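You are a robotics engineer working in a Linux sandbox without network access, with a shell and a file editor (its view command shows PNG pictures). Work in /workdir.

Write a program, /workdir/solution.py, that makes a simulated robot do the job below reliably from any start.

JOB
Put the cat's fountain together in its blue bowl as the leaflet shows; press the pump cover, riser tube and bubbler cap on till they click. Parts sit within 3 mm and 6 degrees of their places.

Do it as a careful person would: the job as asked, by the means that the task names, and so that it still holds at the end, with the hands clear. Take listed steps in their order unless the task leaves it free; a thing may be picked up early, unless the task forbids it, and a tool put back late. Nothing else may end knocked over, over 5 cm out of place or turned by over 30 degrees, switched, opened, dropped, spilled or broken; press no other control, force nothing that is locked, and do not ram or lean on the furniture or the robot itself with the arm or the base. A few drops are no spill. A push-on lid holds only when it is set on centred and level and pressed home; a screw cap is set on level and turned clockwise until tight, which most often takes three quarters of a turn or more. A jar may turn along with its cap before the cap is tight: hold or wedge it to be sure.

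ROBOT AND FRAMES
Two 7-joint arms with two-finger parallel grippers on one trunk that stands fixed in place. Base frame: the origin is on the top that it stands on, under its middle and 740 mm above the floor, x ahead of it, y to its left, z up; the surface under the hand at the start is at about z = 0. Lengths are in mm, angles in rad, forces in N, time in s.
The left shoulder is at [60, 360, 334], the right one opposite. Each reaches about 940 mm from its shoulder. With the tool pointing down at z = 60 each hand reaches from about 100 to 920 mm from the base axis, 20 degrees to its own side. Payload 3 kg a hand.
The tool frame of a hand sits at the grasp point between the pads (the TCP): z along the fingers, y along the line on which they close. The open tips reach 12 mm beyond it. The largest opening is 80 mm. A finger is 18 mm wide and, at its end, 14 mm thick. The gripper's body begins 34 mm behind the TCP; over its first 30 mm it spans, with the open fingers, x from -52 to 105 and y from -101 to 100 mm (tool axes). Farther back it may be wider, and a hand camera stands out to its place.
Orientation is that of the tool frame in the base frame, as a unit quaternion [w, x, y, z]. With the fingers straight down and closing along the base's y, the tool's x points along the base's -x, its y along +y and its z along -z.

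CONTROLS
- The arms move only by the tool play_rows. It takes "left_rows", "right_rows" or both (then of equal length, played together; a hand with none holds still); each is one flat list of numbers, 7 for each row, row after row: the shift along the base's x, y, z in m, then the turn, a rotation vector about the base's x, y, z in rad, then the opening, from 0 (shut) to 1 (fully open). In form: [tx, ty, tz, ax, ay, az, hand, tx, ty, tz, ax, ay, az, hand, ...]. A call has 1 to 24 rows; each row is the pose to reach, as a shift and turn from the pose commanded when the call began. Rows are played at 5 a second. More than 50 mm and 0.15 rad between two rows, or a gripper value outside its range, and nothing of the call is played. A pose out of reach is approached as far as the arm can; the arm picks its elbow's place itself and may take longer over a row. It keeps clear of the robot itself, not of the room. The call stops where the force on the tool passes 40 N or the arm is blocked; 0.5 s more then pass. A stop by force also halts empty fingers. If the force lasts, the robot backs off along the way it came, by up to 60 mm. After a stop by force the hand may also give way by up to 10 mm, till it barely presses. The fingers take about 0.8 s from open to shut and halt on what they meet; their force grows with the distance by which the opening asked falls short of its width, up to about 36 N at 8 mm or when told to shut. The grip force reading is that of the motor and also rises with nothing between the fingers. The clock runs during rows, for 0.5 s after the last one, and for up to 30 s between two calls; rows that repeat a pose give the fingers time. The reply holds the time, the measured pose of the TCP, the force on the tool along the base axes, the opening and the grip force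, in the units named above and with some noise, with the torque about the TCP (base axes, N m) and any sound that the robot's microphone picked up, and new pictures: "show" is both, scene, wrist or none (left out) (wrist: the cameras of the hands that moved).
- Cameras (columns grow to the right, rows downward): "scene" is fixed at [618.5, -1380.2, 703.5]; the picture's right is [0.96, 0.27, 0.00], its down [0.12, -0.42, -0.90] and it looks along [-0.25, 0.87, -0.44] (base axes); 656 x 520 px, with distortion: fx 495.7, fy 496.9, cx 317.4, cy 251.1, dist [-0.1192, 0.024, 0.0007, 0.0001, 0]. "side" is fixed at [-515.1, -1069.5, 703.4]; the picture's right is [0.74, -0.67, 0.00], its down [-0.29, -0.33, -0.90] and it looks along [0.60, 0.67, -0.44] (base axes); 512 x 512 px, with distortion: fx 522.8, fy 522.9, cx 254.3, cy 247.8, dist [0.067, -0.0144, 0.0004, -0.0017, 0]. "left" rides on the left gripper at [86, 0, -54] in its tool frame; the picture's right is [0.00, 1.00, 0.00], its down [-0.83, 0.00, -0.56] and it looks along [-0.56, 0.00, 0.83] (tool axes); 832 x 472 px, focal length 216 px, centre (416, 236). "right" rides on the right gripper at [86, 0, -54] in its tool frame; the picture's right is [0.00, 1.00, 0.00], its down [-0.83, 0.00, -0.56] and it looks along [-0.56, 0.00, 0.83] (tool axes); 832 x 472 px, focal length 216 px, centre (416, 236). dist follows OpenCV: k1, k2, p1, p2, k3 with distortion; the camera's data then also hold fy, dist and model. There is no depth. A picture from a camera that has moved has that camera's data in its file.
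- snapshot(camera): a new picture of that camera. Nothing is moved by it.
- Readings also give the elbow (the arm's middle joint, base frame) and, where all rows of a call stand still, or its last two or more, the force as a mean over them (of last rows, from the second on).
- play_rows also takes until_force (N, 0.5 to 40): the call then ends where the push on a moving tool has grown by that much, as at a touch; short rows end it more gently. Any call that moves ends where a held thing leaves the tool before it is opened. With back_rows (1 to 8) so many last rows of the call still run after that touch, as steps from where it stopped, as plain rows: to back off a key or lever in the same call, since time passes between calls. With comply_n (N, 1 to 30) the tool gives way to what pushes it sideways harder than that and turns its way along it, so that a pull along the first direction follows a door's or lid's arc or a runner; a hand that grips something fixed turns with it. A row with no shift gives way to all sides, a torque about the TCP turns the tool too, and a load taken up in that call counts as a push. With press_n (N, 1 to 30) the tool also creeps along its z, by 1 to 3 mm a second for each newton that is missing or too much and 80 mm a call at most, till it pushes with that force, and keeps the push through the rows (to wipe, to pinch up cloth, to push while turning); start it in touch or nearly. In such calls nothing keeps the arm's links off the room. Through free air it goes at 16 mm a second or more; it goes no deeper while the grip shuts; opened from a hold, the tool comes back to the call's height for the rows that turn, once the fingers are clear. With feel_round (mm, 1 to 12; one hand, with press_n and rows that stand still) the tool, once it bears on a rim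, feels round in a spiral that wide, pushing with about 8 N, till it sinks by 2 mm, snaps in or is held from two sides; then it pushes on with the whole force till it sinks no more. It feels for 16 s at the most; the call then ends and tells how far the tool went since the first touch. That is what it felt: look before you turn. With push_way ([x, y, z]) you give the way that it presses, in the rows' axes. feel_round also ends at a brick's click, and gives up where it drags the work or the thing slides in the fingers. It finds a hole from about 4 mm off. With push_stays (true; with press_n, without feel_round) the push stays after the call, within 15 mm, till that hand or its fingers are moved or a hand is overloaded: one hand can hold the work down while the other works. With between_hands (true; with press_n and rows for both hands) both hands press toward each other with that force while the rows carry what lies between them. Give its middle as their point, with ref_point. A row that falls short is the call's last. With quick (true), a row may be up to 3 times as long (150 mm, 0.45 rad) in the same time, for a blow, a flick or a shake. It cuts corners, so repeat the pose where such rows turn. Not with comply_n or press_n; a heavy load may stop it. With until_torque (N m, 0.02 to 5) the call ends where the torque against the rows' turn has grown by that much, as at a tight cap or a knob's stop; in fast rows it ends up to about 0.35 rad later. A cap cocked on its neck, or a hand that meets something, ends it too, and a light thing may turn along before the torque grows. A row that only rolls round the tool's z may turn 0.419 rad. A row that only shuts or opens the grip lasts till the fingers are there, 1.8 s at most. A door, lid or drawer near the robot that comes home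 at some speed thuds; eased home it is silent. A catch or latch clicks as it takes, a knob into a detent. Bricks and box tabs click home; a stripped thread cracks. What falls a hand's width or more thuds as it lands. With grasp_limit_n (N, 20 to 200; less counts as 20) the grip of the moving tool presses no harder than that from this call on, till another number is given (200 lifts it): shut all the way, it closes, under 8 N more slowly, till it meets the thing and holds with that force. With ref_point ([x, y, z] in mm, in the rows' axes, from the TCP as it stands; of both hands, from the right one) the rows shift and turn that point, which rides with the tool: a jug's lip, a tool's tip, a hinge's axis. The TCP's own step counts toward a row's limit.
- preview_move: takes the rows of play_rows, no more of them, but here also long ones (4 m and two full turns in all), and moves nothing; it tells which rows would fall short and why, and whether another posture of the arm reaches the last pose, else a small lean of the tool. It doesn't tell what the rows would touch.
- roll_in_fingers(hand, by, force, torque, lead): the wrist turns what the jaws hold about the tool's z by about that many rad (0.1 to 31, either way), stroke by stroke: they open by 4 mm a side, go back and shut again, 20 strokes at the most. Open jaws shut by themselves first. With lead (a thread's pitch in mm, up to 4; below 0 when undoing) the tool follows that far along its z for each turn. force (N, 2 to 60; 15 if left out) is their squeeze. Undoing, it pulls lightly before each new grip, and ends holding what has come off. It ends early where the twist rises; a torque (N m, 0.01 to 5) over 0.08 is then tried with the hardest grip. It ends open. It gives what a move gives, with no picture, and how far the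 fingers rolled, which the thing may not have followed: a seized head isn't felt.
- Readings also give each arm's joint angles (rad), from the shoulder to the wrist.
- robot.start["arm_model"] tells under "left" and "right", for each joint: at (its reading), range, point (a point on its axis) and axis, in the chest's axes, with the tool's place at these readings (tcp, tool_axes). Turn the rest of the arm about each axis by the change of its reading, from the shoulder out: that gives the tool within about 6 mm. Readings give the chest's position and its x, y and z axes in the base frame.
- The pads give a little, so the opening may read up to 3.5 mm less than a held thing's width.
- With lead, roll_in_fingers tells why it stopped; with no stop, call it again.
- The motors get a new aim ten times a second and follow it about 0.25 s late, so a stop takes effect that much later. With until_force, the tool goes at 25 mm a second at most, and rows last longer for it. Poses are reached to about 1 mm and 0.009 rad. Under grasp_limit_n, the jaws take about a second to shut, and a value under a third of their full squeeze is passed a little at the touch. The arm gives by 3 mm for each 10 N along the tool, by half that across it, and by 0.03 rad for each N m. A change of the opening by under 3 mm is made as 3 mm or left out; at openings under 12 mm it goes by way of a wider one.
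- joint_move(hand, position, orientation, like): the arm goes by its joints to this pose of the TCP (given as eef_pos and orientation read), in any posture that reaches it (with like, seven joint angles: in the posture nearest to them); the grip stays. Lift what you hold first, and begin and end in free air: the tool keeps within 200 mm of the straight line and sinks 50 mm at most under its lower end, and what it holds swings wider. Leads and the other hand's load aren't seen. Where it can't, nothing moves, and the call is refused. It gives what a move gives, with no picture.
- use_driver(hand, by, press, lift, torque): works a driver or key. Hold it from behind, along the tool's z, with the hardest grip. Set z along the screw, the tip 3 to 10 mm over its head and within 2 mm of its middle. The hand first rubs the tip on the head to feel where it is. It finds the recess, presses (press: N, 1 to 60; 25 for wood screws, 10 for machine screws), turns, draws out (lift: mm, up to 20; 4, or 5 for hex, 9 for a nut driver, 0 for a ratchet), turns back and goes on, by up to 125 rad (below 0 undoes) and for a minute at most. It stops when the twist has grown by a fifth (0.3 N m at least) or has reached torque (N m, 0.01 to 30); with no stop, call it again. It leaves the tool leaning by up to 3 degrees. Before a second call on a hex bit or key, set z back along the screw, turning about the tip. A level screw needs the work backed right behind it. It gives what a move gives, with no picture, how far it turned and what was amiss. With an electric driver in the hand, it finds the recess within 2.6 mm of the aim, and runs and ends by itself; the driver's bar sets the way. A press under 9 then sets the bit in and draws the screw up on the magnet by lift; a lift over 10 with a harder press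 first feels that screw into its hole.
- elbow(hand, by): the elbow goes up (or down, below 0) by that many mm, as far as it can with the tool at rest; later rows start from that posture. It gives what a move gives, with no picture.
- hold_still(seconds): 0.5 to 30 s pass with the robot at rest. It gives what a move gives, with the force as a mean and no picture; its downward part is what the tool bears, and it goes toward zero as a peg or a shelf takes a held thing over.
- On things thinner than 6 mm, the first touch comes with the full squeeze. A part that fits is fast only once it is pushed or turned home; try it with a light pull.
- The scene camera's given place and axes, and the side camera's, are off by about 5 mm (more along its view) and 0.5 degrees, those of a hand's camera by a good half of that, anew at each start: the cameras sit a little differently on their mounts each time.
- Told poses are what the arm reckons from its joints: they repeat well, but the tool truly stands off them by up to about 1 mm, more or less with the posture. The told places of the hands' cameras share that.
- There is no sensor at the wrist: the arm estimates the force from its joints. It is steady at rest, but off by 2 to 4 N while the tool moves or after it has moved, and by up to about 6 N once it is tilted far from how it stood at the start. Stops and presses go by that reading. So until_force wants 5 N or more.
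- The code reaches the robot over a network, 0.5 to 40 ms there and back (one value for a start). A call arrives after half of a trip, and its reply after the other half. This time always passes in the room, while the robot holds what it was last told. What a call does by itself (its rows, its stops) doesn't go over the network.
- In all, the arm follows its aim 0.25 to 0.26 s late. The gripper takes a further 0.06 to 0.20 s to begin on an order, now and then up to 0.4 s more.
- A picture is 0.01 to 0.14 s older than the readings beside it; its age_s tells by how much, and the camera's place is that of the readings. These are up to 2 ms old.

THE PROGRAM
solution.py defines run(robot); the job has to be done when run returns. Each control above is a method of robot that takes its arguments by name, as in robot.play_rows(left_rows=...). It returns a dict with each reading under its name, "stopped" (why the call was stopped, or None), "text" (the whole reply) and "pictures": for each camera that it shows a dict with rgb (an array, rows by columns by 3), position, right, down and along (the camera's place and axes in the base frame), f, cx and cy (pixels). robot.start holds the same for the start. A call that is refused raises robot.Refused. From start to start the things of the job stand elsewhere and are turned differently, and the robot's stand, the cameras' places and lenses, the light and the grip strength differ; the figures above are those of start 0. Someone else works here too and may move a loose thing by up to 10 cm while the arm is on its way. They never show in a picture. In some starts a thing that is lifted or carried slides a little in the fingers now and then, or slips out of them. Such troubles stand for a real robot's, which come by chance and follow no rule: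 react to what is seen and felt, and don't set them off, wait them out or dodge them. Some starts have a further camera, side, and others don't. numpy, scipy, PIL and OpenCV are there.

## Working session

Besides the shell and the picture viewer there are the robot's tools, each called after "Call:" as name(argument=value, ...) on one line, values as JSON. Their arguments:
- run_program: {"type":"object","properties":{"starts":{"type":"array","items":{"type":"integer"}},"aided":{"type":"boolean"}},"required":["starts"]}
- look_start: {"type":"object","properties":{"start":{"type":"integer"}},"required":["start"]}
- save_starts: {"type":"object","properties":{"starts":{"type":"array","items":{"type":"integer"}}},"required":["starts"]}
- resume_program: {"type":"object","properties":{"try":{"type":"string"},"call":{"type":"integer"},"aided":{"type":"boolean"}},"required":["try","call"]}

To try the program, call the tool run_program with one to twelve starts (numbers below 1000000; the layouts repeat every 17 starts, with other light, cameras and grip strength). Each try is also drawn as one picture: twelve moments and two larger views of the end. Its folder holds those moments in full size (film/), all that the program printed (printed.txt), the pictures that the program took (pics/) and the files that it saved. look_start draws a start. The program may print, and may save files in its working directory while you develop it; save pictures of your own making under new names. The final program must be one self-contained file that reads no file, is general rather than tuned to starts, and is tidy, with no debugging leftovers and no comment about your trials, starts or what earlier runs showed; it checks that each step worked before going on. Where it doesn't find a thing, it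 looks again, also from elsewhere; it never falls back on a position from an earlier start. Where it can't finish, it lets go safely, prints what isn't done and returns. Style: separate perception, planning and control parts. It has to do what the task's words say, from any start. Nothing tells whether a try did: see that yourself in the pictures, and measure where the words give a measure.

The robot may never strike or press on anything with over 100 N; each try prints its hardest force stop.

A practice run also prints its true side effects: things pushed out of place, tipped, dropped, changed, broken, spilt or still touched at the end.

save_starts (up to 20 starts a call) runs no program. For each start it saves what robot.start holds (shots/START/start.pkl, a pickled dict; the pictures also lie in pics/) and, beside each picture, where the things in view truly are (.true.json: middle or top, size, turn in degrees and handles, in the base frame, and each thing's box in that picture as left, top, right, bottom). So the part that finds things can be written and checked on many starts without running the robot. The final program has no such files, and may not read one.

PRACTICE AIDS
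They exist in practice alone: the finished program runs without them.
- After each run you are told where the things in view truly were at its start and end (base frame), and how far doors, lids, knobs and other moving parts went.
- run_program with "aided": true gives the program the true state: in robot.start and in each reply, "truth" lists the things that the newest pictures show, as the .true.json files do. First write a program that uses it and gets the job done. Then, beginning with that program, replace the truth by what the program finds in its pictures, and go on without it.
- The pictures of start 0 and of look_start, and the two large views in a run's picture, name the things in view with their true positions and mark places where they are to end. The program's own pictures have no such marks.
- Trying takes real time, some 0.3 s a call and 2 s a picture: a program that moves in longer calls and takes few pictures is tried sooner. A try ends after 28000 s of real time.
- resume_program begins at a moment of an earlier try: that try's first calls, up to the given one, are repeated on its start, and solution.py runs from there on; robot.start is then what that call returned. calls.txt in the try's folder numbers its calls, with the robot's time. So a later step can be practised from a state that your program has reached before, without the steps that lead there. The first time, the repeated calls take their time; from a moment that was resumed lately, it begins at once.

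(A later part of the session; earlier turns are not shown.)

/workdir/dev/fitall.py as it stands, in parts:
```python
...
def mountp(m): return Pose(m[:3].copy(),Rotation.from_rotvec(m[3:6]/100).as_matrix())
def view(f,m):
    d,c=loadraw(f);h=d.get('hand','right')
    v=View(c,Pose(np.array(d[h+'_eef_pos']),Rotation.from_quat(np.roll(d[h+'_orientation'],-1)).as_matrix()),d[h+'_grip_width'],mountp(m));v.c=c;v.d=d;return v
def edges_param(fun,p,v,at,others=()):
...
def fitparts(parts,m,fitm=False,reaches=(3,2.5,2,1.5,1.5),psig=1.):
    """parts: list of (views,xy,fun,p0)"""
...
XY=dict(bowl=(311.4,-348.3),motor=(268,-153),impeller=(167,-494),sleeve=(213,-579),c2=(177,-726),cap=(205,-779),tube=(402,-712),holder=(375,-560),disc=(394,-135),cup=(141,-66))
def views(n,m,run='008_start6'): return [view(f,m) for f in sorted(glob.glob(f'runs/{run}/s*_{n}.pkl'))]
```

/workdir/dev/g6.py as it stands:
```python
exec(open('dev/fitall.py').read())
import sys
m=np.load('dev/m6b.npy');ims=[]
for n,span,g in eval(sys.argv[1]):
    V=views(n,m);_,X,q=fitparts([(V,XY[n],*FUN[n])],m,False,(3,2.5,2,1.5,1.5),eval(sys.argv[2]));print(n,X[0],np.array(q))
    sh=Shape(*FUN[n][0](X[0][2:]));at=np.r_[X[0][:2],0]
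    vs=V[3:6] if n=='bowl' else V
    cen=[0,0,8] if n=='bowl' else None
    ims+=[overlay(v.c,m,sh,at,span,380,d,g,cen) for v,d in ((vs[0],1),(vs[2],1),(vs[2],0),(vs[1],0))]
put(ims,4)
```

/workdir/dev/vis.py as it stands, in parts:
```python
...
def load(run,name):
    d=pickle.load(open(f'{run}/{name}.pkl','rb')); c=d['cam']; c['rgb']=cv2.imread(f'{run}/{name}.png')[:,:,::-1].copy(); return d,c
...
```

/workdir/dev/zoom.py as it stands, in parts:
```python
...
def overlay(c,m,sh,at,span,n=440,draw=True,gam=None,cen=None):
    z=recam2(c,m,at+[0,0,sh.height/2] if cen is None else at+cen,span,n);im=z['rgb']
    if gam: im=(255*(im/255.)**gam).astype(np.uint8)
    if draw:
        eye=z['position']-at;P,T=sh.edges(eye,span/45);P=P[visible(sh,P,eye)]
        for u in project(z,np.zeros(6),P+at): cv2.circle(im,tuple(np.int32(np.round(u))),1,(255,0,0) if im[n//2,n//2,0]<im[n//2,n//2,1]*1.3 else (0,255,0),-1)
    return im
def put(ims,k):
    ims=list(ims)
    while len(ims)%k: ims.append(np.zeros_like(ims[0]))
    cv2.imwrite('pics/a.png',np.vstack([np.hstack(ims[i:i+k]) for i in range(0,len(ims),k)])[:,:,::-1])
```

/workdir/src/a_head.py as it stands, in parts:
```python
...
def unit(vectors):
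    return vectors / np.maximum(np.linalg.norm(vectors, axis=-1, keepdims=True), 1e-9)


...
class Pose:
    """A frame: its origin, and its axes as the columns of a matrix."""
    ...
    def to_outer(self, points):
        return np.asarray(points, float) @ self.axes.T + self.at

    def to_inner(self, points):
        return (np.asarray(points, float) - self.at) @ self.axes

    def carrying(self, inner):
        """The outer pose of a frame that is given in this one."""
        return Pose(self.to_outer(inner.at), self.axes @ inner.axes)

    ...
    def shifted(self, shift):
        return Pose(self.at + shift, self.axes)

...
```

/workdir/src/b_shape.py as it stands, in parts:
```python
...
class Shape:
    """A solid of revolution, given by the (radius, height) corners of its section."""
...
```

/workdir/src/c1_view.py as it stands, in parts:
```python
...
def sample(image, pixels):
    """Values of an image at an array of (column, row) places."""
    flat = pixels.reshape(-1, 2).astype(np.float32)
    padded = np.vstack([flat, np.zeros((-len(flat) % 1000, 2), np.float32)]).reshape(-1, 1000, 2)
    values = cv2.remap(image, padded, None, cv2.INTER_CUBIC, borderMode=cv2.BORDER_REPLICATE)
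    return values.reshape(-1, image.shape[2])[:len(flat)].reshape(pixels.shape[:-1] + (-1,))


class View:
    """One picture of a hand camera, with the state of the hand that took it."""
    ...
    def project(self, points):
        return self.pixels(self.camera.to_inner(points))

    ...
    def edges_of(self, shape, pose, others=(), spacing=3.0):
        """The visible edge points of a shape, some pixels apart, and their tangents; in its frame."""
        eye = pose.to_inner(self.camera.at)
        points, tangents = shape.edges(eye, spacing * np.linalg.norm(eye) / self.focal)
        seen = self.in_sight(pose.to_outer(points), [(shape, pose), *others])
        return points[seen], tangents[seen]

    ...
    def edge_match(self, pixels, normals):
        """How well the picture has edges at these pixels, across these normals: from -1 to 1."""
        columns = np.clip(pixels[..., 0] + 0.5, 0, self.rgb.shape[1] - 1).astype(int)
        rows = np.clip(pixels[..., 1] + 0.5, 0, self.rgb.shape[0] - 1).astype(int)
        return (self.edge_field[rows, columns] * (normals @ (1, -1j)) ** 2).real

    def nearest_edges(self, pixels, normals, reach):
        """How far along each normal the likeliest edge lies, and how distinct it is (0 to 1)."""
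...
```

View /workdir/pics/a.png

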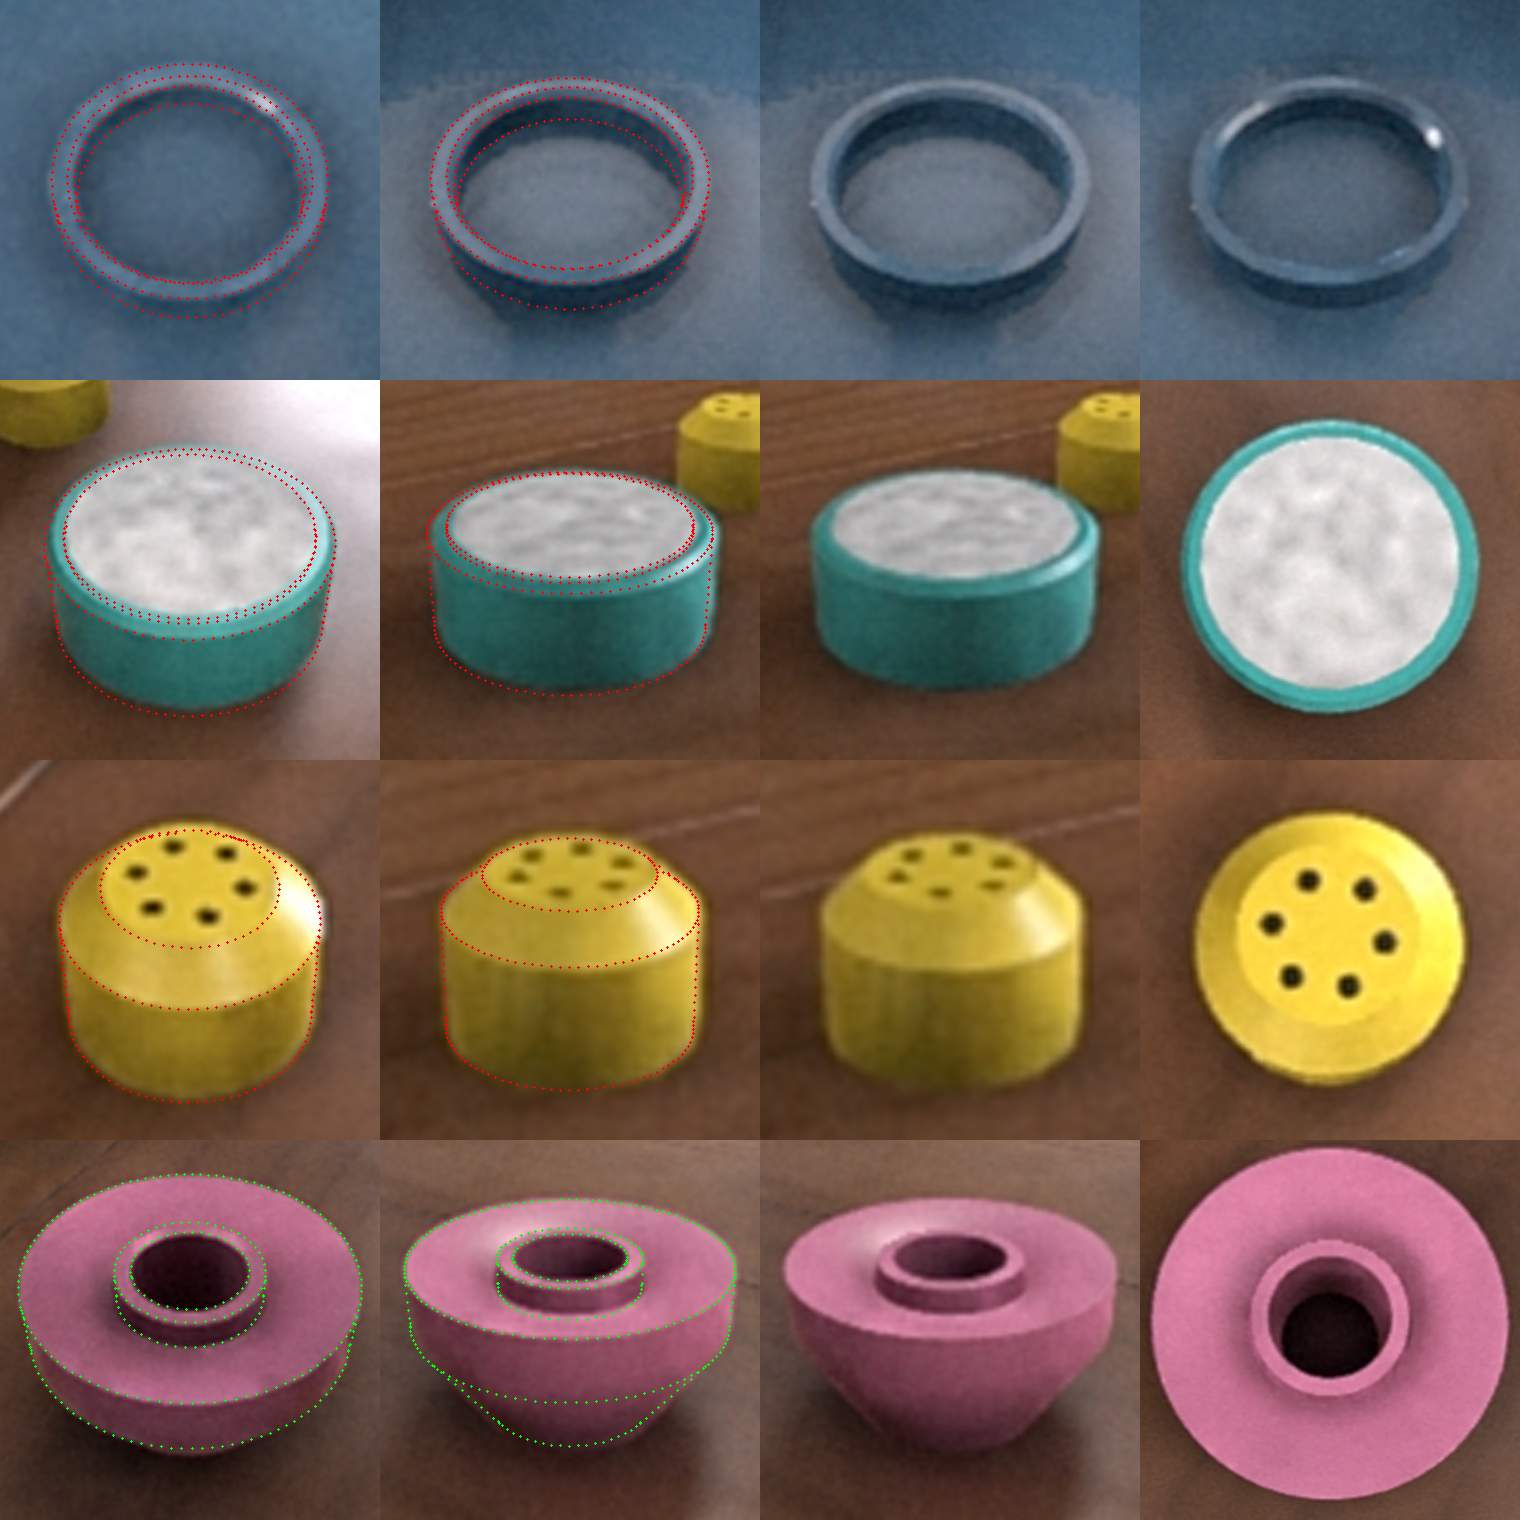

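```bash
cd /workdir; python3 dev/g6.py "[('tube',85,1.6),('holder',190,2),('disc',90,2),('sleeve',70,.5)]" 1
```

```text
tube [ 401.55 -712.21   62.36    6.28    3.64] [0.65 0.88 0.53]
holder [ 375.54 -560.41   17.38    3.54   21.15] [0.78 0.96 0.68]
disc [ 393.69 -134.8     9.32    3.79   13.97] [0.69 0.77 0.45]
sleeve [ 213.15 -579.35   20.02] [0.68 0.7  0.31]
```

View /workdir/pics/a.png

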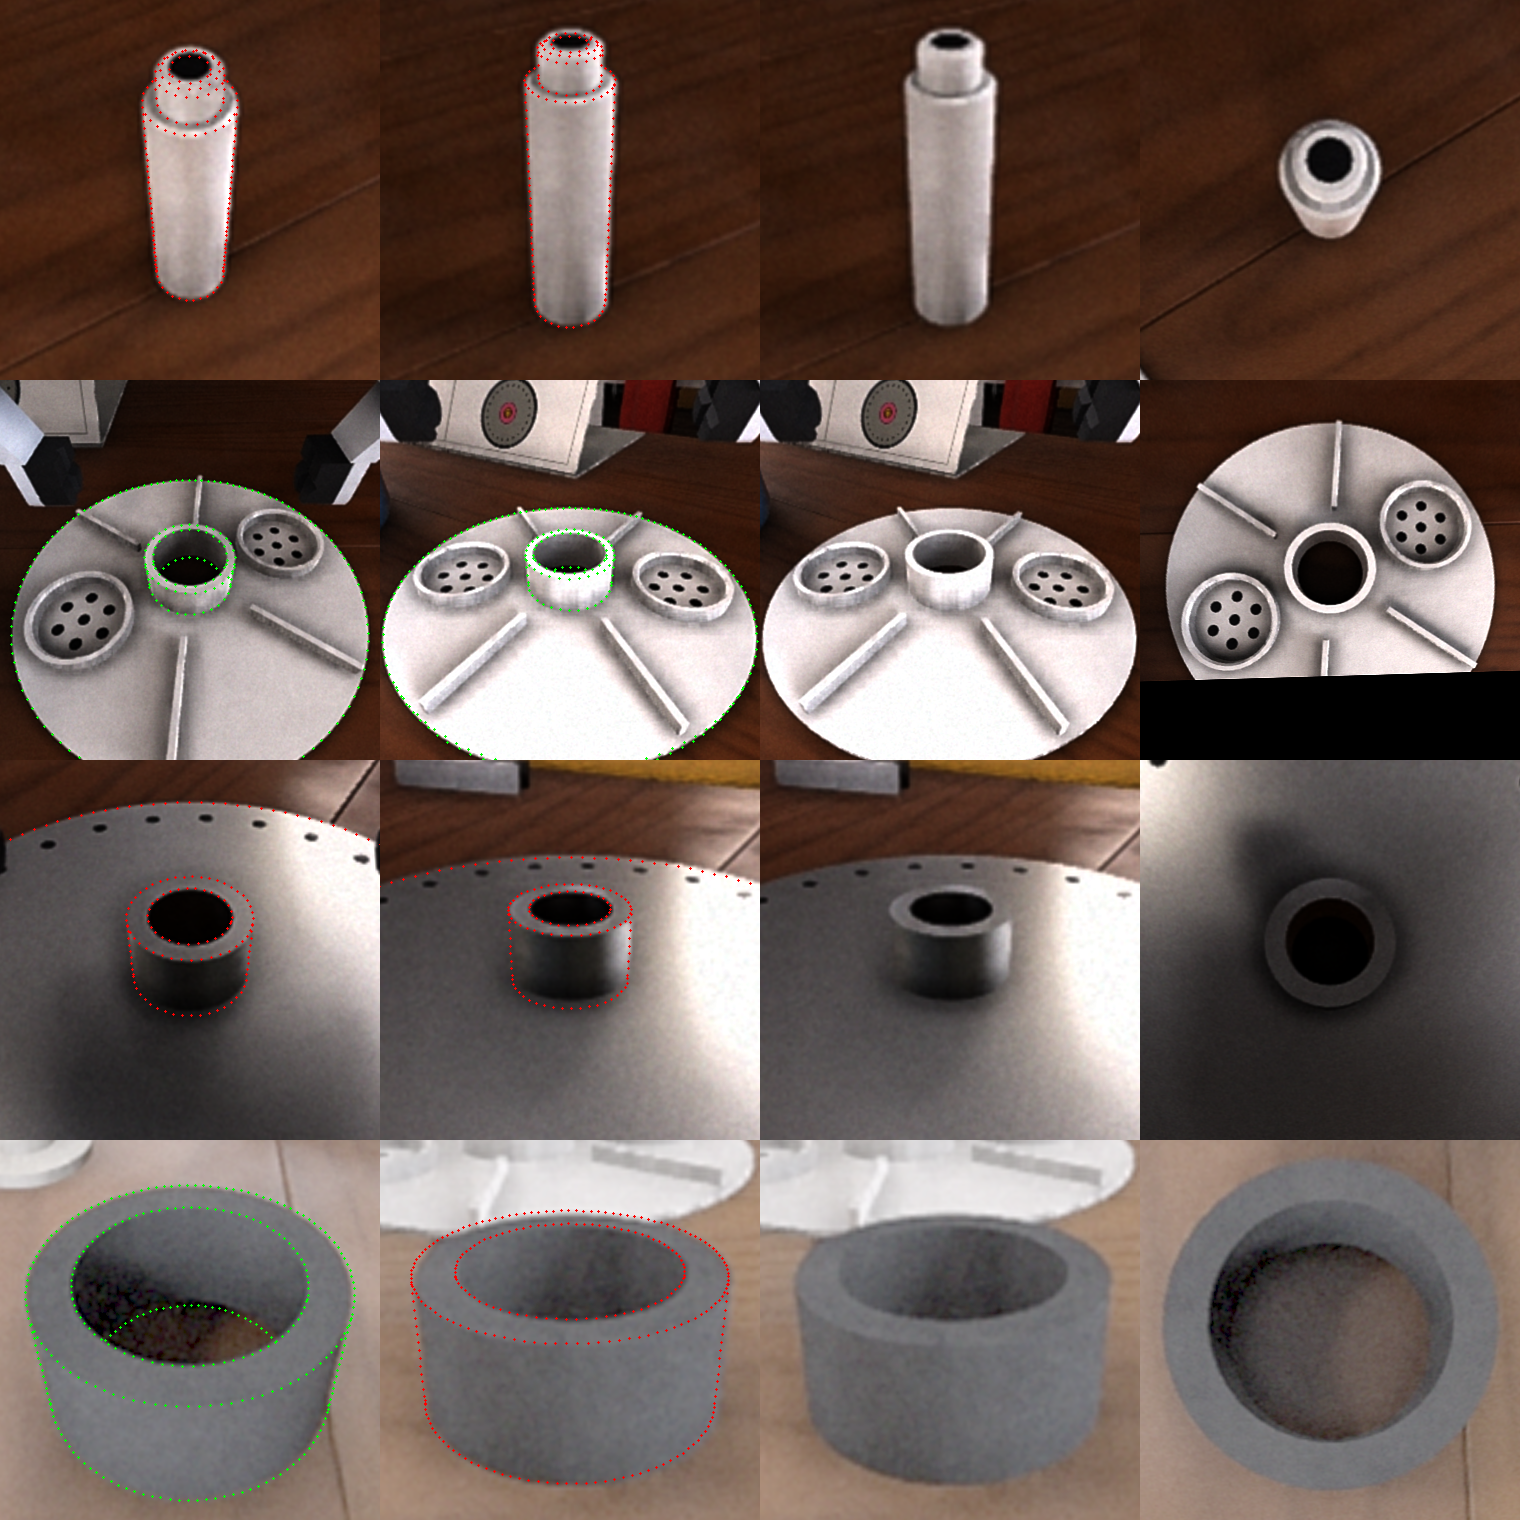

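```bash
cd /workdir
cat > dev/g7.py <<'EOF'
exec(open('dev/fitall.py').read())
m=np.load('dev/m6b.npy')
V=views('holder',m);sh=Shape((20.6,3),(23.5,3),(23.5,10),(20.6,10))
fun=lambda p:[(p[0],p[3]),(p[1],p[3]),(p[1],p[2]),(p[0],p[2])]
c=np.array([375.54,-560.41]);ims=[]
for s in(1,-1):
    xy=c+s*55*np.array([np.cos(np.radians(-65)),np.sin(np.radians(-65))])
    _,X,q=fitparts([(V,xy,fun,[20.6,23.5,10,3.2])],m,False,(4,3,2.5,2,1.5,1.5),2);d=X[0][:2]-c;print(X[0],np.linalg.norm(d),np.degrees(np.arctan2(d[1],d[0])),q)
    ims+=[overlay(v.c,m,Shape(*fun(X[0][2:])),np.r_[X[0][:2],0],65,380,d,2) for v,d in((V[0],1),(V[1],1),(V[2],1),(V[2],0))]
V=views('disc',m);fun=lambda p:[(9.4,0),(84,0),(84,p[0]),(14,p[1]),(14,22),(9.4,22)]
_,X,q=fitparts([(V,XY['disc'],fun,[3,6])],m,False,(4,3,2.5,2,1.5,1.5),2);print(X,q)
ims+=[overlay(v.c,m,Shape(*fun(X[0][2:])),np.r_[X[0][:2],0],sp,380,d,2) for v,d,sp in((V[0],1,230),(V[1],0,200),(V[2],1,230),(V[2],0,230))]
put(ims,4)
EOF
python3 dev/g7.py
```

```text
[ 398.44 -610.28   20.26   23.57   10.03    3.74] 54.87697868119585 -65.34017653535825 [np.float64(0.6685689247342824), np.float64(0.8028018098529188), np.float64(0.5331870495960995)]
[ 352.21 -510.57   20.25   23.57    9.95    3.67] 55.0340639166804 115.08347521061974 [np.float64(0.7098055614310539), np.float64(0.8304622769743061), np.float64(0.5189180741423671)]
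[array([ 393.69, -134.79,    3.83,    5.85])] [np.float64(0.7116971845241736), np.float64(0.7219302971158679), np.float64(0.5161086895781246)]
```

View /workdir/pics/a.png

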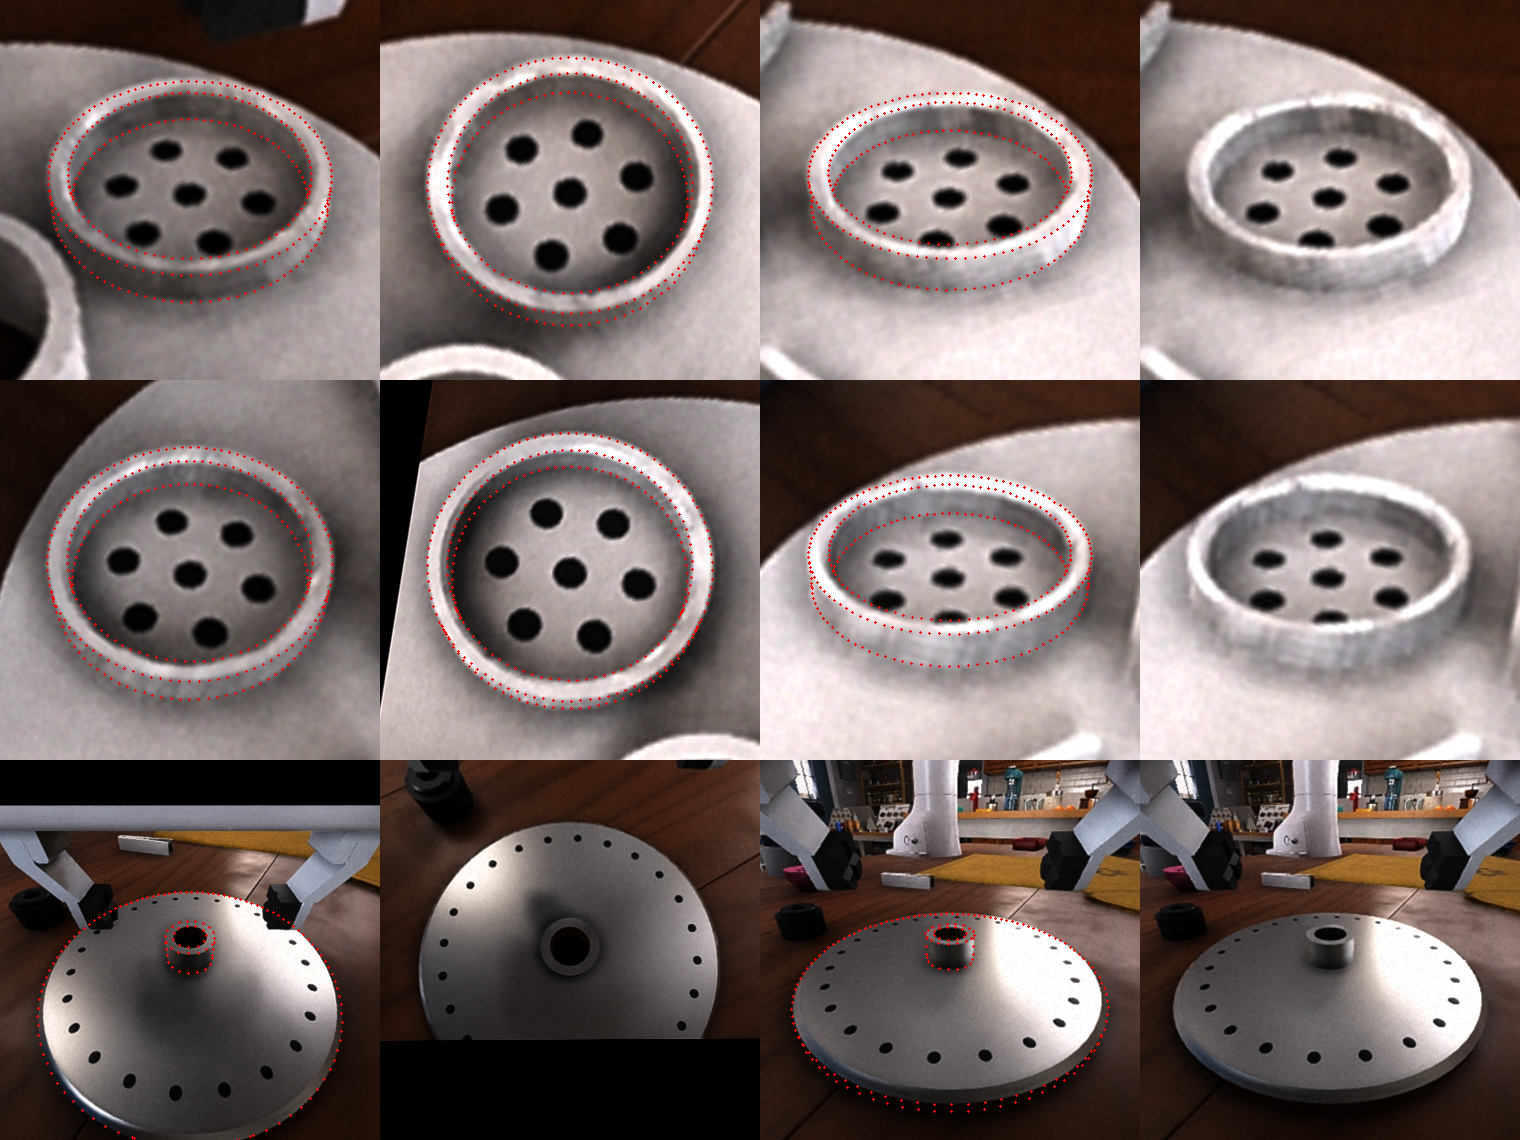

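```bash
cd /workdir; cat > dev/g7.py <<'EOF'
exec(open('dev/fitall.py').read())
m=np.load('dev/m6b.npy')
V=views('disc',m);fun=lambda p:[(9.4,0),(p[4],0),(p[4],p[0]),(p[2],p[3]),(14,p[1]),(14,22),(9.4,22)]
_,X,q=fitparts([(V,XY['disc'],fun,[1.5,6,82,4,84])],m,False,(4,3,2.5,2,1.5,1.5),2);print(X,q)
at=np.r_[X[0][:2],0];v=V[2];e=unit(v.camera.at[:2]-at[:2]);e2=np.array([-e[1],e[0]])
ims=[overlay(v.c,m,Shape(*fun(X[0][2:])),at,sp,380,d,1,cen=np.r_[c,2]) for d,sp,c in((1,60,e*80),(0,60,e*80),(1,60,e2*75),(0,60,e2*75))]
import sys;sys.path.insert(0,'dev');from vis import load
d,c=load('runs/004_start0','cover0');print([t for t in d['truth'] if 'cover' in t['name']])
v=View(c,Pose(np.array([0,0,999.])),80,mountp(np.zeros(6)));v.c=c
fun=lambda p:[(13,0),(16,0),(16,p[0]),(15,p[1]),(p[2],p[1]),(p[2],28),(p[2]-1,29),(p[3],29),(p[3],18),(13,18)]
ims+=[overlay(c,np.zeros(6),Shape(*fun([19,20,6.3,3.7])),np.array([119,-163,0.]),60,380,d,.7) for d in (0,1)]
put(ims,4)
EOF
python3 dev/g7.py
```

```text
[array([ 393.7 , -134.81,    2.07,    5.89,   80.8 ,    6.01,   84.07])] [np.float64(0.7098818247836368), np.float64(0.7863865609011086), np.float64(0.7223772241878811)]
[{'name': 'pump cover', 'centre': [119.0, -163.0, 15.0], 'size': [32.0, 32.0, 29.0], 'yaw': -65.0, 'tilt': 0, 'foot_top_z': [0.0, 29.0]}]
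```

View /workdir/pics/a.png

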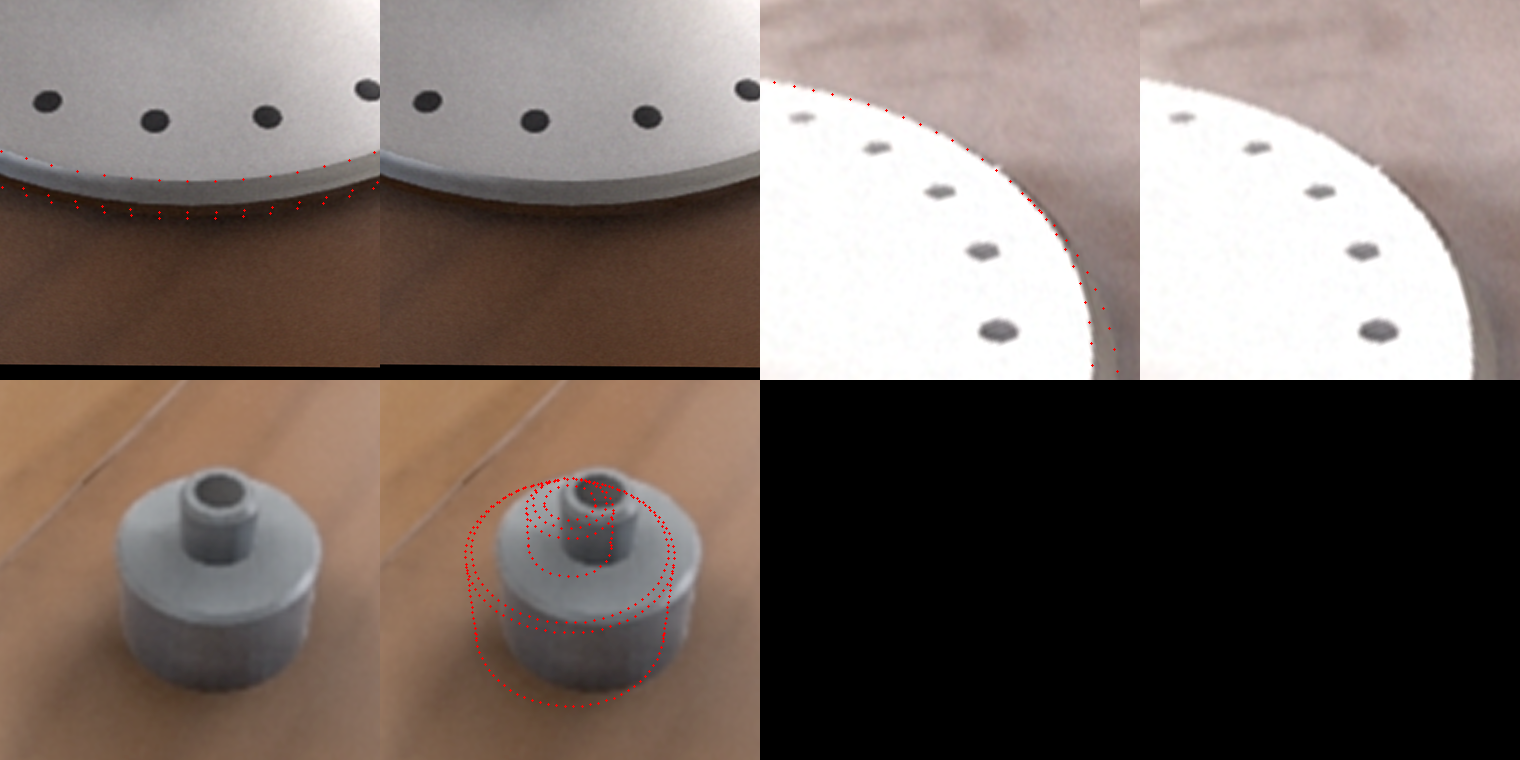

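```bash
cd /workdir; cat >> src/b_shape.py <<'EOF'


def ring(inner, outer, bottom, top):
    return Shape((inner, bottom), (outer, bottom), (outer, top), (inner, top))


BOWL = Shape((0, 0), (86, 0), (92, 10), (92, 57.6), (90.4, 60), (88.4, 60), (86.8, 58.8), (86.8, 36.2),
             (77.8, 36.2), (77.8, 6.2), (19.5, 6.2), (19.5, 12.2), (17.3, 12.2), (16.4, 11), (16.4, 6.2), (0, 6.2))
STAND = Shape((0, 0), (19, 0), (19, 4), (8.8, 4), (8.8, 11), (6.2, 11), (6.2, 4), (0, 4))
WELL = ring(20.3, 23.6, 3.7, 10)
WELL_OFFSET = 55.0


@dataclass(frozen=True, eq=False)
class Part:
    """A part: its shape, how it is held, and where it ends in the bowl."""
    name: str
    shape: Shape
    bulk: tuple           # (radius, top) of the cylinders that cover it
    width: float          # between the pads
    grip_height: float    # of the TCP over its foot
    entry: float          # height of its foot over the table where the fit begins
    seat: float           # height of its foot over the table when it is home
    leans: tuple = (0, -10, 10)
    squeeze: float = 40.0
    clicks: bool = False
    rest: float = 0.0     # height of its foot over the table as it waits


MOTOR = Part("pump motor",
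             Shape((0, 0), (16, 0), (16, 18), (12.6, 18), (12.6, 21), (11.5, 22), (6.4, 22), (5.4, 20.8),
                   (5.4, 7), (0, 7)),
             bulk=((16, 22),), width=32, grip_height=22, entry=12, seat=6, leans=(0,))
IMPELLER = Part("impeller",
                Shape((0, 0), (5, 0), (5, 15.8), (9.3, 15.8), (9.3, 17), (2.6, 17), (2.6, 27), (0, 27)),
                bulk=((9.5, 27),), width=18.5, grip_height=25, entry=28, seat=13, rest=4)
COVER = Part("pump cover",
             Shape((13, 0), (16, 0), (16, 20), (15, 21), (5.7, 21), (5.7, 28), (4.8, 29), (3.7, 29), (3.7, 18), (13, 18)),
             bulk=((16, 21), (6, 29)), width=32, grip_height=16, entry=28, seat=24, clicks=True, leans=(0,))
FOAM = Part("foam sleeve", ring(20, 27.5, 0, 26),
            bulk=((27.5, 26),), width=55, grip_height=24, entry=12, seat=6, squeeze=20)
RISER = Part("riser tube",
             Shape((6, 0), (9, 0), (9, 62), (6.3, 62.4), (6.3, 69), (5.3, 70), (3.7, 70), (3.7, 10)),
             bulk=((9, 70),), width=18, grip_height=44, entry=53, seat=45, clicks=True, leans=(0,))
HOLDER = Part("filter holder", Shape((17.4, 0), (86.5, 0), (86.5, 3.7), (21.1, 3.7), (21.1, 22), (17.4, 22)),
              bulk=((86.5, 10), (21, 22)), width=42, grip_height=26, entry=60, seat=36, leans=(-47, -52))
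CARTRIDGE = Part("charcoal cartridge", Shape((0, 0), (20, 0), (20, 14.6), (17.3, 16), (0, 16)),
                 bulk=((20, 16),), width=40, grip_height=18.5, entry=46, seat=40)
DISC = Part("drinking disc", Shape((9.4, 0), (70, 1), (84, 3.5), (81, 6), (14, 6), (14, 22), (9.4, 22)),
            bulk=((84, 6), (14, 22)), width=28, grip_height=27, entry=108, seat=58)
CUP = Part("spout cup",
           Shape((9.4, 0), (14.4, 0), (27, 17.3), (27, 28), (12, 22.6), (12, 28), (9.4, 28)),
           bulk=((27, 28),), width=54, grip_height=23, entry=108, seat=80)
CAP = Part("bubbler cap", Shape((6.5, 0), (12, 0), (12, 12.3), (8, 16), (0, 16), (0, 10), (6.5, 10)),
           bulk=((12, 16),), width=24, grip_height=13.5, entry=115, seat=108, clicks=True, leans=(0,))
STEPS = [MOTOR, IMPELLER, COVER, FOAM, RISER, HOLDER, CARTRIDGE, CARTRIDGE, DISC, CUP, CAP]
EOF
cat > src/c2_fit.py <<'EOF'


@dataclass(frozen=True, eq=False)
class Sighting:
    """A shape fitted to a picture: its pose, and the share of its edges that the picture bears out."""
    pose: Pose
    support: float
    count: int


def nudged(pose, change):
    """A pose after a shift (mm) and a turn (hundredths of a rad) in its own axes."""
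    return pose.carrying(Pose(change[:3], Rotation.from_rotvec(change[3:] / 100).as_matrix()))


def search(view, shape, pose, spans, others=()):
    """The best edge match among the shifts of a pose along its own axes: (match, pose)."""
    points, tangents = view.edges_of(shape, pose, others, spacing=4.0)
    if len(points) < 8:
        return -1.0, pose
    every = len(points) // 250 + 1
    points, tangents = pose.to_outer(points[::every]), tangents[::every] @ pose.axes.T
    step = 1.3 * np.median(np.linalg.norm(points - view.camera.at, axis=1)) / view.focal
    step = max(step, (np.prod([2 * span for span in spans if span]) / 6000) ** (1 / np.count_nonzero(spans)))
    ticks = [step * np.arange(-int(span / step), int(span / step) + 1) for span in spans]
    shifts = np.stack(np.meshgrid(*ticks), -1).reshape(-1, 3) @ pose.axes.T
    moved = view.camera.to_inner(points).astype(np.float32) + (shifts @ view.camera.axes).astype(np.float32)[:, None]
    match = view.edge_match(view.pixels(moved), view.normals(points, tangents)[1]).mean(axis=1)
    return float(match.max()), pose.shifted(shifts[match.argmax()])


def settle(views, shape, place, spread, others=(), reaches=(3.0, 2.0, 1.5)):
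    """Fit numbers so that the edges of a shape lie on those in the pictures.

    place(numbers, view) gives the poses of the camera and of the shape.  The numbers start at
    zero, with the given spread.  Returns them, the share of edge points that fit, and their count.
    """
    numbers, stiffness = np.zeros(len(spread)), np.diag(np.maximum(spread, 1e-3) ** -2.0)
    for reach in reaches:
        slopes, offsets, weights = [], [], []
        for view in views:
            view.camera, pose = place(numbers, view)
            points, tangents = view.edges_of(shape, pose, others, spacing=2.0)
            if len(points) < 8:
                return numbers, 0.0, 0
            pixels, normals = view.normals(pose.to_outer(points), tangents @ pose.axes.T)
            offset, distinct = view.nearest_edges(pixels, normals, reach)
            tries = [place(numbers + step, view) for step in 0.01 * np.eye(len(spread))]
            moved = np.array([view.pixels(camera.to_inner(pose.to_outer(points))) for camera, pose in tries])
            slopes.append(((moved - pixels) * normals).sum(-1).T / 0.01)
            offsets.append(offset)
            weights.append(distinct)
        slopes, offsets, weights = map(np.concatenate, (slopes, offsets, weights))
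        change = np.zeros(len(spread))
        for _ in range(6):
            trust = weights / (1 + (4 * (slopes @ change - offsets) / reach) ** 2)
            change = np.linalg.solve(slopes.T @ (slopes * trust[:, None]) + stiffness,
                                     slopes.T @ (trust * offsets) - stiffness @ numbers)
        numbers = numbers + change
    return numbers, float(np.mean(weights * (np.abs(slopes @ change - offsets) < 0.7))), len(weights)


def sight(view, shape, guess, spans, spread, others=()):
    """Search round a guessed pose, then fit it closely; spread covers three shifts and two tilts."""
    pose = search(view, shape, guess, spans, others)[1] if any(spans) else guess
    change, support, count = settle([view], shape, lambda x, _: (view.camera, nudged(pose, np.r_[x, 0])),
                                    spread, others)
    return Sighting(nudged(pose, np.r_[change, 0]), support, count)


def calibrate(views, bowl):
    """The camera's true pose in its told one, and the bowl's place, from several views of the bowl."""
    loosely = [sight(view, BOWL, bowl, (9, 9, 6), (3, 3, 3, 2, 2)).pose for view in views]
    marks = np.array([(0, 0, 6), (0, 0, 60)])
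    spread = np.array([3, 3, 4, 0.6, 0.6, 0.6, 10, 10])

    def place(numbers, view):
        return nudged(view.told, numbers[:6]), bowl.shifted(np.r_[numbers[6:], 0])

    def misfit(numbers):
        gaps = [camera.to_inner(pose.to_outer(marks)) - view.camera.to_inner(seen.to_outer(marks))
                for view, seen in zip(views, loosely) for camera, pose in [place(numbers, view)]]
        return np.r_[np.ravel(gaps) / 0.4, numbers / spread]

    rough = least_squares(misfit, np.zeros(8), loss="soft_l1").x
    fine, support, _ = settle(views, BOWL, lambda x, view: place(rough + x, view), spread / 5)
    return nudged(Pose(np.zeros(3)), (rough + fine)[:6]), Sighting(place(rough + fine, views[0])[1], support, 0)
EOF
cat > dev/core.py <<'EOF'
import glob,pickle,time,sys
for _f in sorted(glob.glob('/workdir/src/*.py')): exec(compile(open(_f).read(),_f,'exec'))
np.set_printoptions(precision=2,suppress=True,linewidth=170)
def mountp(m): return Pose(np.array(m[:3],float),Rotation.from_rotvec(np.array(m[3:6])/100).as_matrix())
def m6(p): return np.r_[p.at,100*Rotation.from_matrix(p.axes).as_rotvec()]
def view(f,mount=None):
    f=f[:-4];d=pickle.load(open(f+'.pkl','rb'));c=d['cam'];c['rgb']=cv2.imread(f+'.png')[:,:,::-1].copy();h=d.get('hand','right')
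    v=View(c,Pose(np.array(d[h+'_eef_pos']),Rotation.from_quat(np.roll(d[h+'_orientation'],-1)).as_matrix()),d[h+'_grip_width'],mount or d.get('mount') and mountp(d['mount']) or Pose(np.zeros(3)));v.d=d;v.name=f;return v
def zoom(v,target,span,draws=(),n=380,gam=1):
    a=np.asarray(target,float)-v.camera.at;D=np.linalg.norm(a);a/=D
    r=unit(np.cross(a,[0,0,1.]));cam=Pose(v.camera.at,np.c_[r,np.cross(a,r),a]);f=n*D/span
    x,y=np.meshgrid(np.arange(n)-n/2+.5,np.arange(n)-n/2+.5)
    im=sample(v.rgb,v.project(cam.to_outer(np.stack([x,y,0*x+f],-1))));im=(255*(np.clip(im,0,255)/255.)**gam).astype(np.uint8)
    for k,(sh,p) in enumerate(draws):
        P=cam.to_inner(p.to_outer(v.edges_of(sh,p,[d for j,d in enumerate(draws) if j!=k],spacing=span/50*v.focal/D)[0]))
        for u in P[:,:2]/P[:,2:]*f+n/2-.5: cv2.circle(im,tuple(np.int32(np.round(u))),1,[(255,0,0),(0,255,0),(255,255,0),(0,255,255),(255,0,255)][k%5],-1)
    return im
def put(ims,k,out='/workdir/pics/a.png'):
    ims=[np.uint8(np.clip(i,0,255)) for i in ims]
    while len(ims)%k: ims.append(np.zeros_like(ims[0]))
    cv2.imwrite(out,np.vstack([np.hstack(ims[i:i+k]) for i in range(0,len(ims),k)])[:,:,::-1])
def tilt(p): return np.degrees(np.arccos(np.clip(p.axes[2,2],-1,1)))
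EOF
cat > dev/t1.py <<'EOF'
exec(open('dev/core.py').read())
V=[view(f) for f in sorted(glob.glob('runs/008_start6/s*_bowl.pkl'))]
t=time.time();m,b=calibrate(V,Pose(np.array([314,-352,0.])));print(m6(m),b.pose.at,b.support,time.time()-t)
for v in V:
    s=sight(v,BOWL,b.pose,(0,0,0),(2,2,2,1,1));print(s.pose.at,s.pose.axes[:2,2]*100,s.support,s.count)
m=mountp(np.load('dev/m6b.npy'))
for n,p,xy in (('motor',MOTOR,(268,-153)),('sleeve',FOAM,(213,-579)),('c2',CARTRIDGE,(177,-726)),('cap',CAP,(205,-779)),('tube',RISER,(402,-712)),('holder',HOLDER,(375,-560)),('disc',DISC,(394,-135)),('cup',CUP,(141,-66))):
    for f in sorted(glob.glob(f'runs/008_start6/s*_{n}.pkl')):
        v=view(f,m);t=time.time();g=Pose(np.r_[xy,0.]);s=sight(v,p.shape,g.shifted((4,-5,0)),(10,10,0),(2,2,0,0,0));s2=sight(v,p.shape,s.pose,(0,0,0),(2,2,2,0,0))
        print(n,s.pose.at-g.at,round(s.support,2),s.count,s2.pose.at-g.at,round(s2.support,2),round(time.time()-t,2))
EOF
python3 dev/t1.py
```

```text
[-0.55  0.24  3.89  0.13 -0.03 -0.11] [ 311.38 -348.38    0.  ] 0.6428957581520081 1.5794503688812256
[ 311.35 -348.23    0.18] [-0.29  0.06] 0.711443305015564 1014
[ 311.41 -348.3     0.04] [-0.12  0.03] 0.7245676517486572 1011
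[ 311.31 -348.34    0.  ] [-0.22  0.11] 0.6635634303092957 1017
[ 311.45 -348.14    0.3 ] [-0.36  0.07] 0.6998856663703918 1012
[ 311.4  -348.43   -0.05] [-0.25  0.09] 0.6993467211723328 929
[ 311.48 -348.47   -0.12] [-0.23  0.03] 0.7021967768669128 922
[ 311.46 -348.42    0.07] [-0.31  0.07] 0.6721409559249878 918
motor [-0.3  0.8 -0. ] 0.71 383 [ 0.04  1.45 -0.71] 0.73 0.04
motor [-0.11  0.79 -0.  ] 0.66 417 [-0.13  0.68 -1.03] 0.69 0.05
motor [-0.16  0.5  -0.  ] 0.83 299 [-1.32  0.5  -0.59] 0.84 0.04
sleeve [-0.01 -0.31 -0.  ] 0.76 360 [-0.05  0.1  -0.51] 0.76 0.05
sleeve [ 0.3  -0.31 -0.  ] 0.64 340 [ 0.29 -0.3  -0.13] 0.63 0.04
sleeve [-0.62 -0.87 -0.  ] 0.82 307 [-0.1  -0.9  -0.36] 0.82 0.04
c2 [-1.05 -1.38 -0.  ] 0.78 280 [-1.05 -1.44 -0.06] 0.78 0.03
c2 [-0.81 -0.4   0.  ] 0.84 268 [-0.75 -0.33  0.88] 0.91 0.03
c2 [-1.06 -1.27  0.  ] 0.86 247 [-1.85 -0.77  0.54] 0.84 0.03
cap [-0.78 -1.55  0.  ] 0.86 163 [-1.33 -0.65  1.15] 0.92 0.02
cap [-0.9  -0.94  0.  ] 0.9 164 [-1.03 -0.81  1.21] 0.92 0.03
cap [-1.07 -1.26  0.  ] 0.87 130 [-2.23 -0.57  0.83] 0.92 0.02
tube [ 0.08 -0.52  0.  ] 0.85 211 [-0.96  0.07  1.24] 0.85 0.03
tube [-0.42 -0.18  0.  ] 0.91 221 [-0.54 -0.11  1.04] 0.92 0.03
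tube [-0.   -0.59  0.  ] 0.71 191 [-1.26  0.1   1.25] 0.82 0.03
holder [ 0.71 -0.45  0.  ] 0.88 417 [ 0.62 -0.42  0.23] 0.89 0.06
holder [ 0.49 -0.47 -0.  ] 0.98 374 [ 0.52 -0.48 -0.15] 0.98 0.06
holder [ 0.39 -0.17 -0.  ] 0.78 408 [ 0.44 -0.15 -0.04] 0.77 0.07
disc [-0.23  0.16 -0.  ] 0.78 362 [-0.25  0.22 -0.33] 0.82 0.07
disc [-0.36  0.19 -0.  ] 0.74 406 [-0.39  0.22 -0.2 ] 0.73 0.06
disc [-0.35  0.63 -0.  ] 0.8 354 [-0.4   0.76 -0.28] 0.84 0.06
cup [-0.95  0.64 -0.  ] 0.87 340 [-1.15  0.97 -0.4 ] 0.88 0.05
cup [-1.23  1.12  0.  ] 0.96 326 [-1.24  1.13  0.23] 0.96 0.04
cup [-1.01  1.25  0.  ] 0.73 368 [-0.76  1.39  0.15] 0.72 0.04
```

```bash
cd /workdir; cat > dev/t2.py <<'EOF'
exec(open('dev/core.py').read())
for pw in (1,1.6,2.2):
  def lin(v): v.rgb=(v.rgb/128)**pw*128/pw*(1 if pw==1 else 2);return v
  V=[lin(view(f)) for f in sorted(glob.glob('runs/008_start6/s*_bowl.pkl'))]
  m,b=calibrate(V,Pose(np.array([314,-352,0.])));print(pw,m6(m),b.pose.at,b.support)
  for n,p,xy in (('motor',MOTOR,(268,-153)),('sleeve',FOAM,(213,-579)),('c2',CARTRIDGE,(177,-726)),('cap',CAP,(205,-779)),('tube',RISER,(402,-712)),('holder',HOLDER,(375,-560)),('disc',DISC,(394,-135)),('cup',CUP,(141,-66))):
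    o=[]
    for f in sorted(glob.glob(f'runs/008_start6/s*_{n}.pkl')):
        v=lin(view(f,m));g=Pose(np.r_[xy,0.]);s=sight(v,p.shape,g.shifted((4,-5,0)),(10,10,0),(2,2,2,0,0));o.append(s.pose.at-g.at)
    print('  ',n,np.mean(o,0),np.std(o,0))
EOF
python3 dev/t2.py
```

```text
1 [-0.55  0.24  3.89  0.13 -0.03 -0.11] [ 311.38 -348.38    0.  ] 0.6428957581520081
   motor [-0.54  0.88 -0.91] [0.52 0.3  0.19]
   sleeve [ 0.13 -0.47 -0.47] [0.31 0.37 0.14]
   c2 [-1.31 -0.73  0.31] [0.45 0.5  0.38]
   cap [-1.74 -0.63  0.95] [0.5  0.14 0.15]
   tube [-1.03 -0.07  0.98] [0.2  0.15 0.11]
   holder [ 0.46 -0.48 -0.13] [0.04 0.2  0.17]
   disc [-0.2   0.41 -0.42] [0.08 0.24 0.04]
   cup [-1.09  1.15 -0.14] [0.34 0.25 0.26]
1.6 [-0.55  0.22  3.9   0.12 -0.03 -0.11] [ 311.38 -348.37    0.  ] 0.6836203336715698
   motor [-0.45  0.85 -0.79] [0.35 0.26 0.22]
   sleeve [ 0.06 -0.52 -0.38] [0.36 0.32 0.12]
   c2 [-1.16 -0.85  0.11] [0.21 0.51 0.29]
   cap [-1.58 -0.77  0.72] [0.38 0.08 0.11]
   tube [-0.74 -0.23  0.58] [0.06 0.09 0.2 ]
   holder [ 0.49 -0.45 -0.2 ] [0.1  0.22 0.15]
   disc [-0.21  0.44 -0.47] [0.09 0.26 0.04]
   cup [-1.14  1.14 -0.24] [0.29 0.2  0.24]
2.2 [-0.55  0.21  3.91  0.11 -0.02 -0.1 ] [ 311.37 -348.37    0.  ] 0.6350851655006409
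   motor [-0.34  0.84 -0.68] [0.21 0.25 0.25]
   sleeve [ 0.01 -0.56 -0.31] [0.42 0.28 0.1 ]
   c2 [-1.07 -0.91 -0.02] [0.08 0.52 0.22]
   cap [-1.46 -0.89  0.51] [0.29 0.04 0.09]
   tube [-0.56 -0.33  0.28] [0.04 0.06 0.3 ]
   holder [ 0.49 -0.44 -0.25] [0.12 0.23 0.14]
   disc [-0.22  0.46 -0.51] [0.09 0.27 0.03]
   cup [-1.2   1.13 -0.33] [0.23 0.15 0.22]
```

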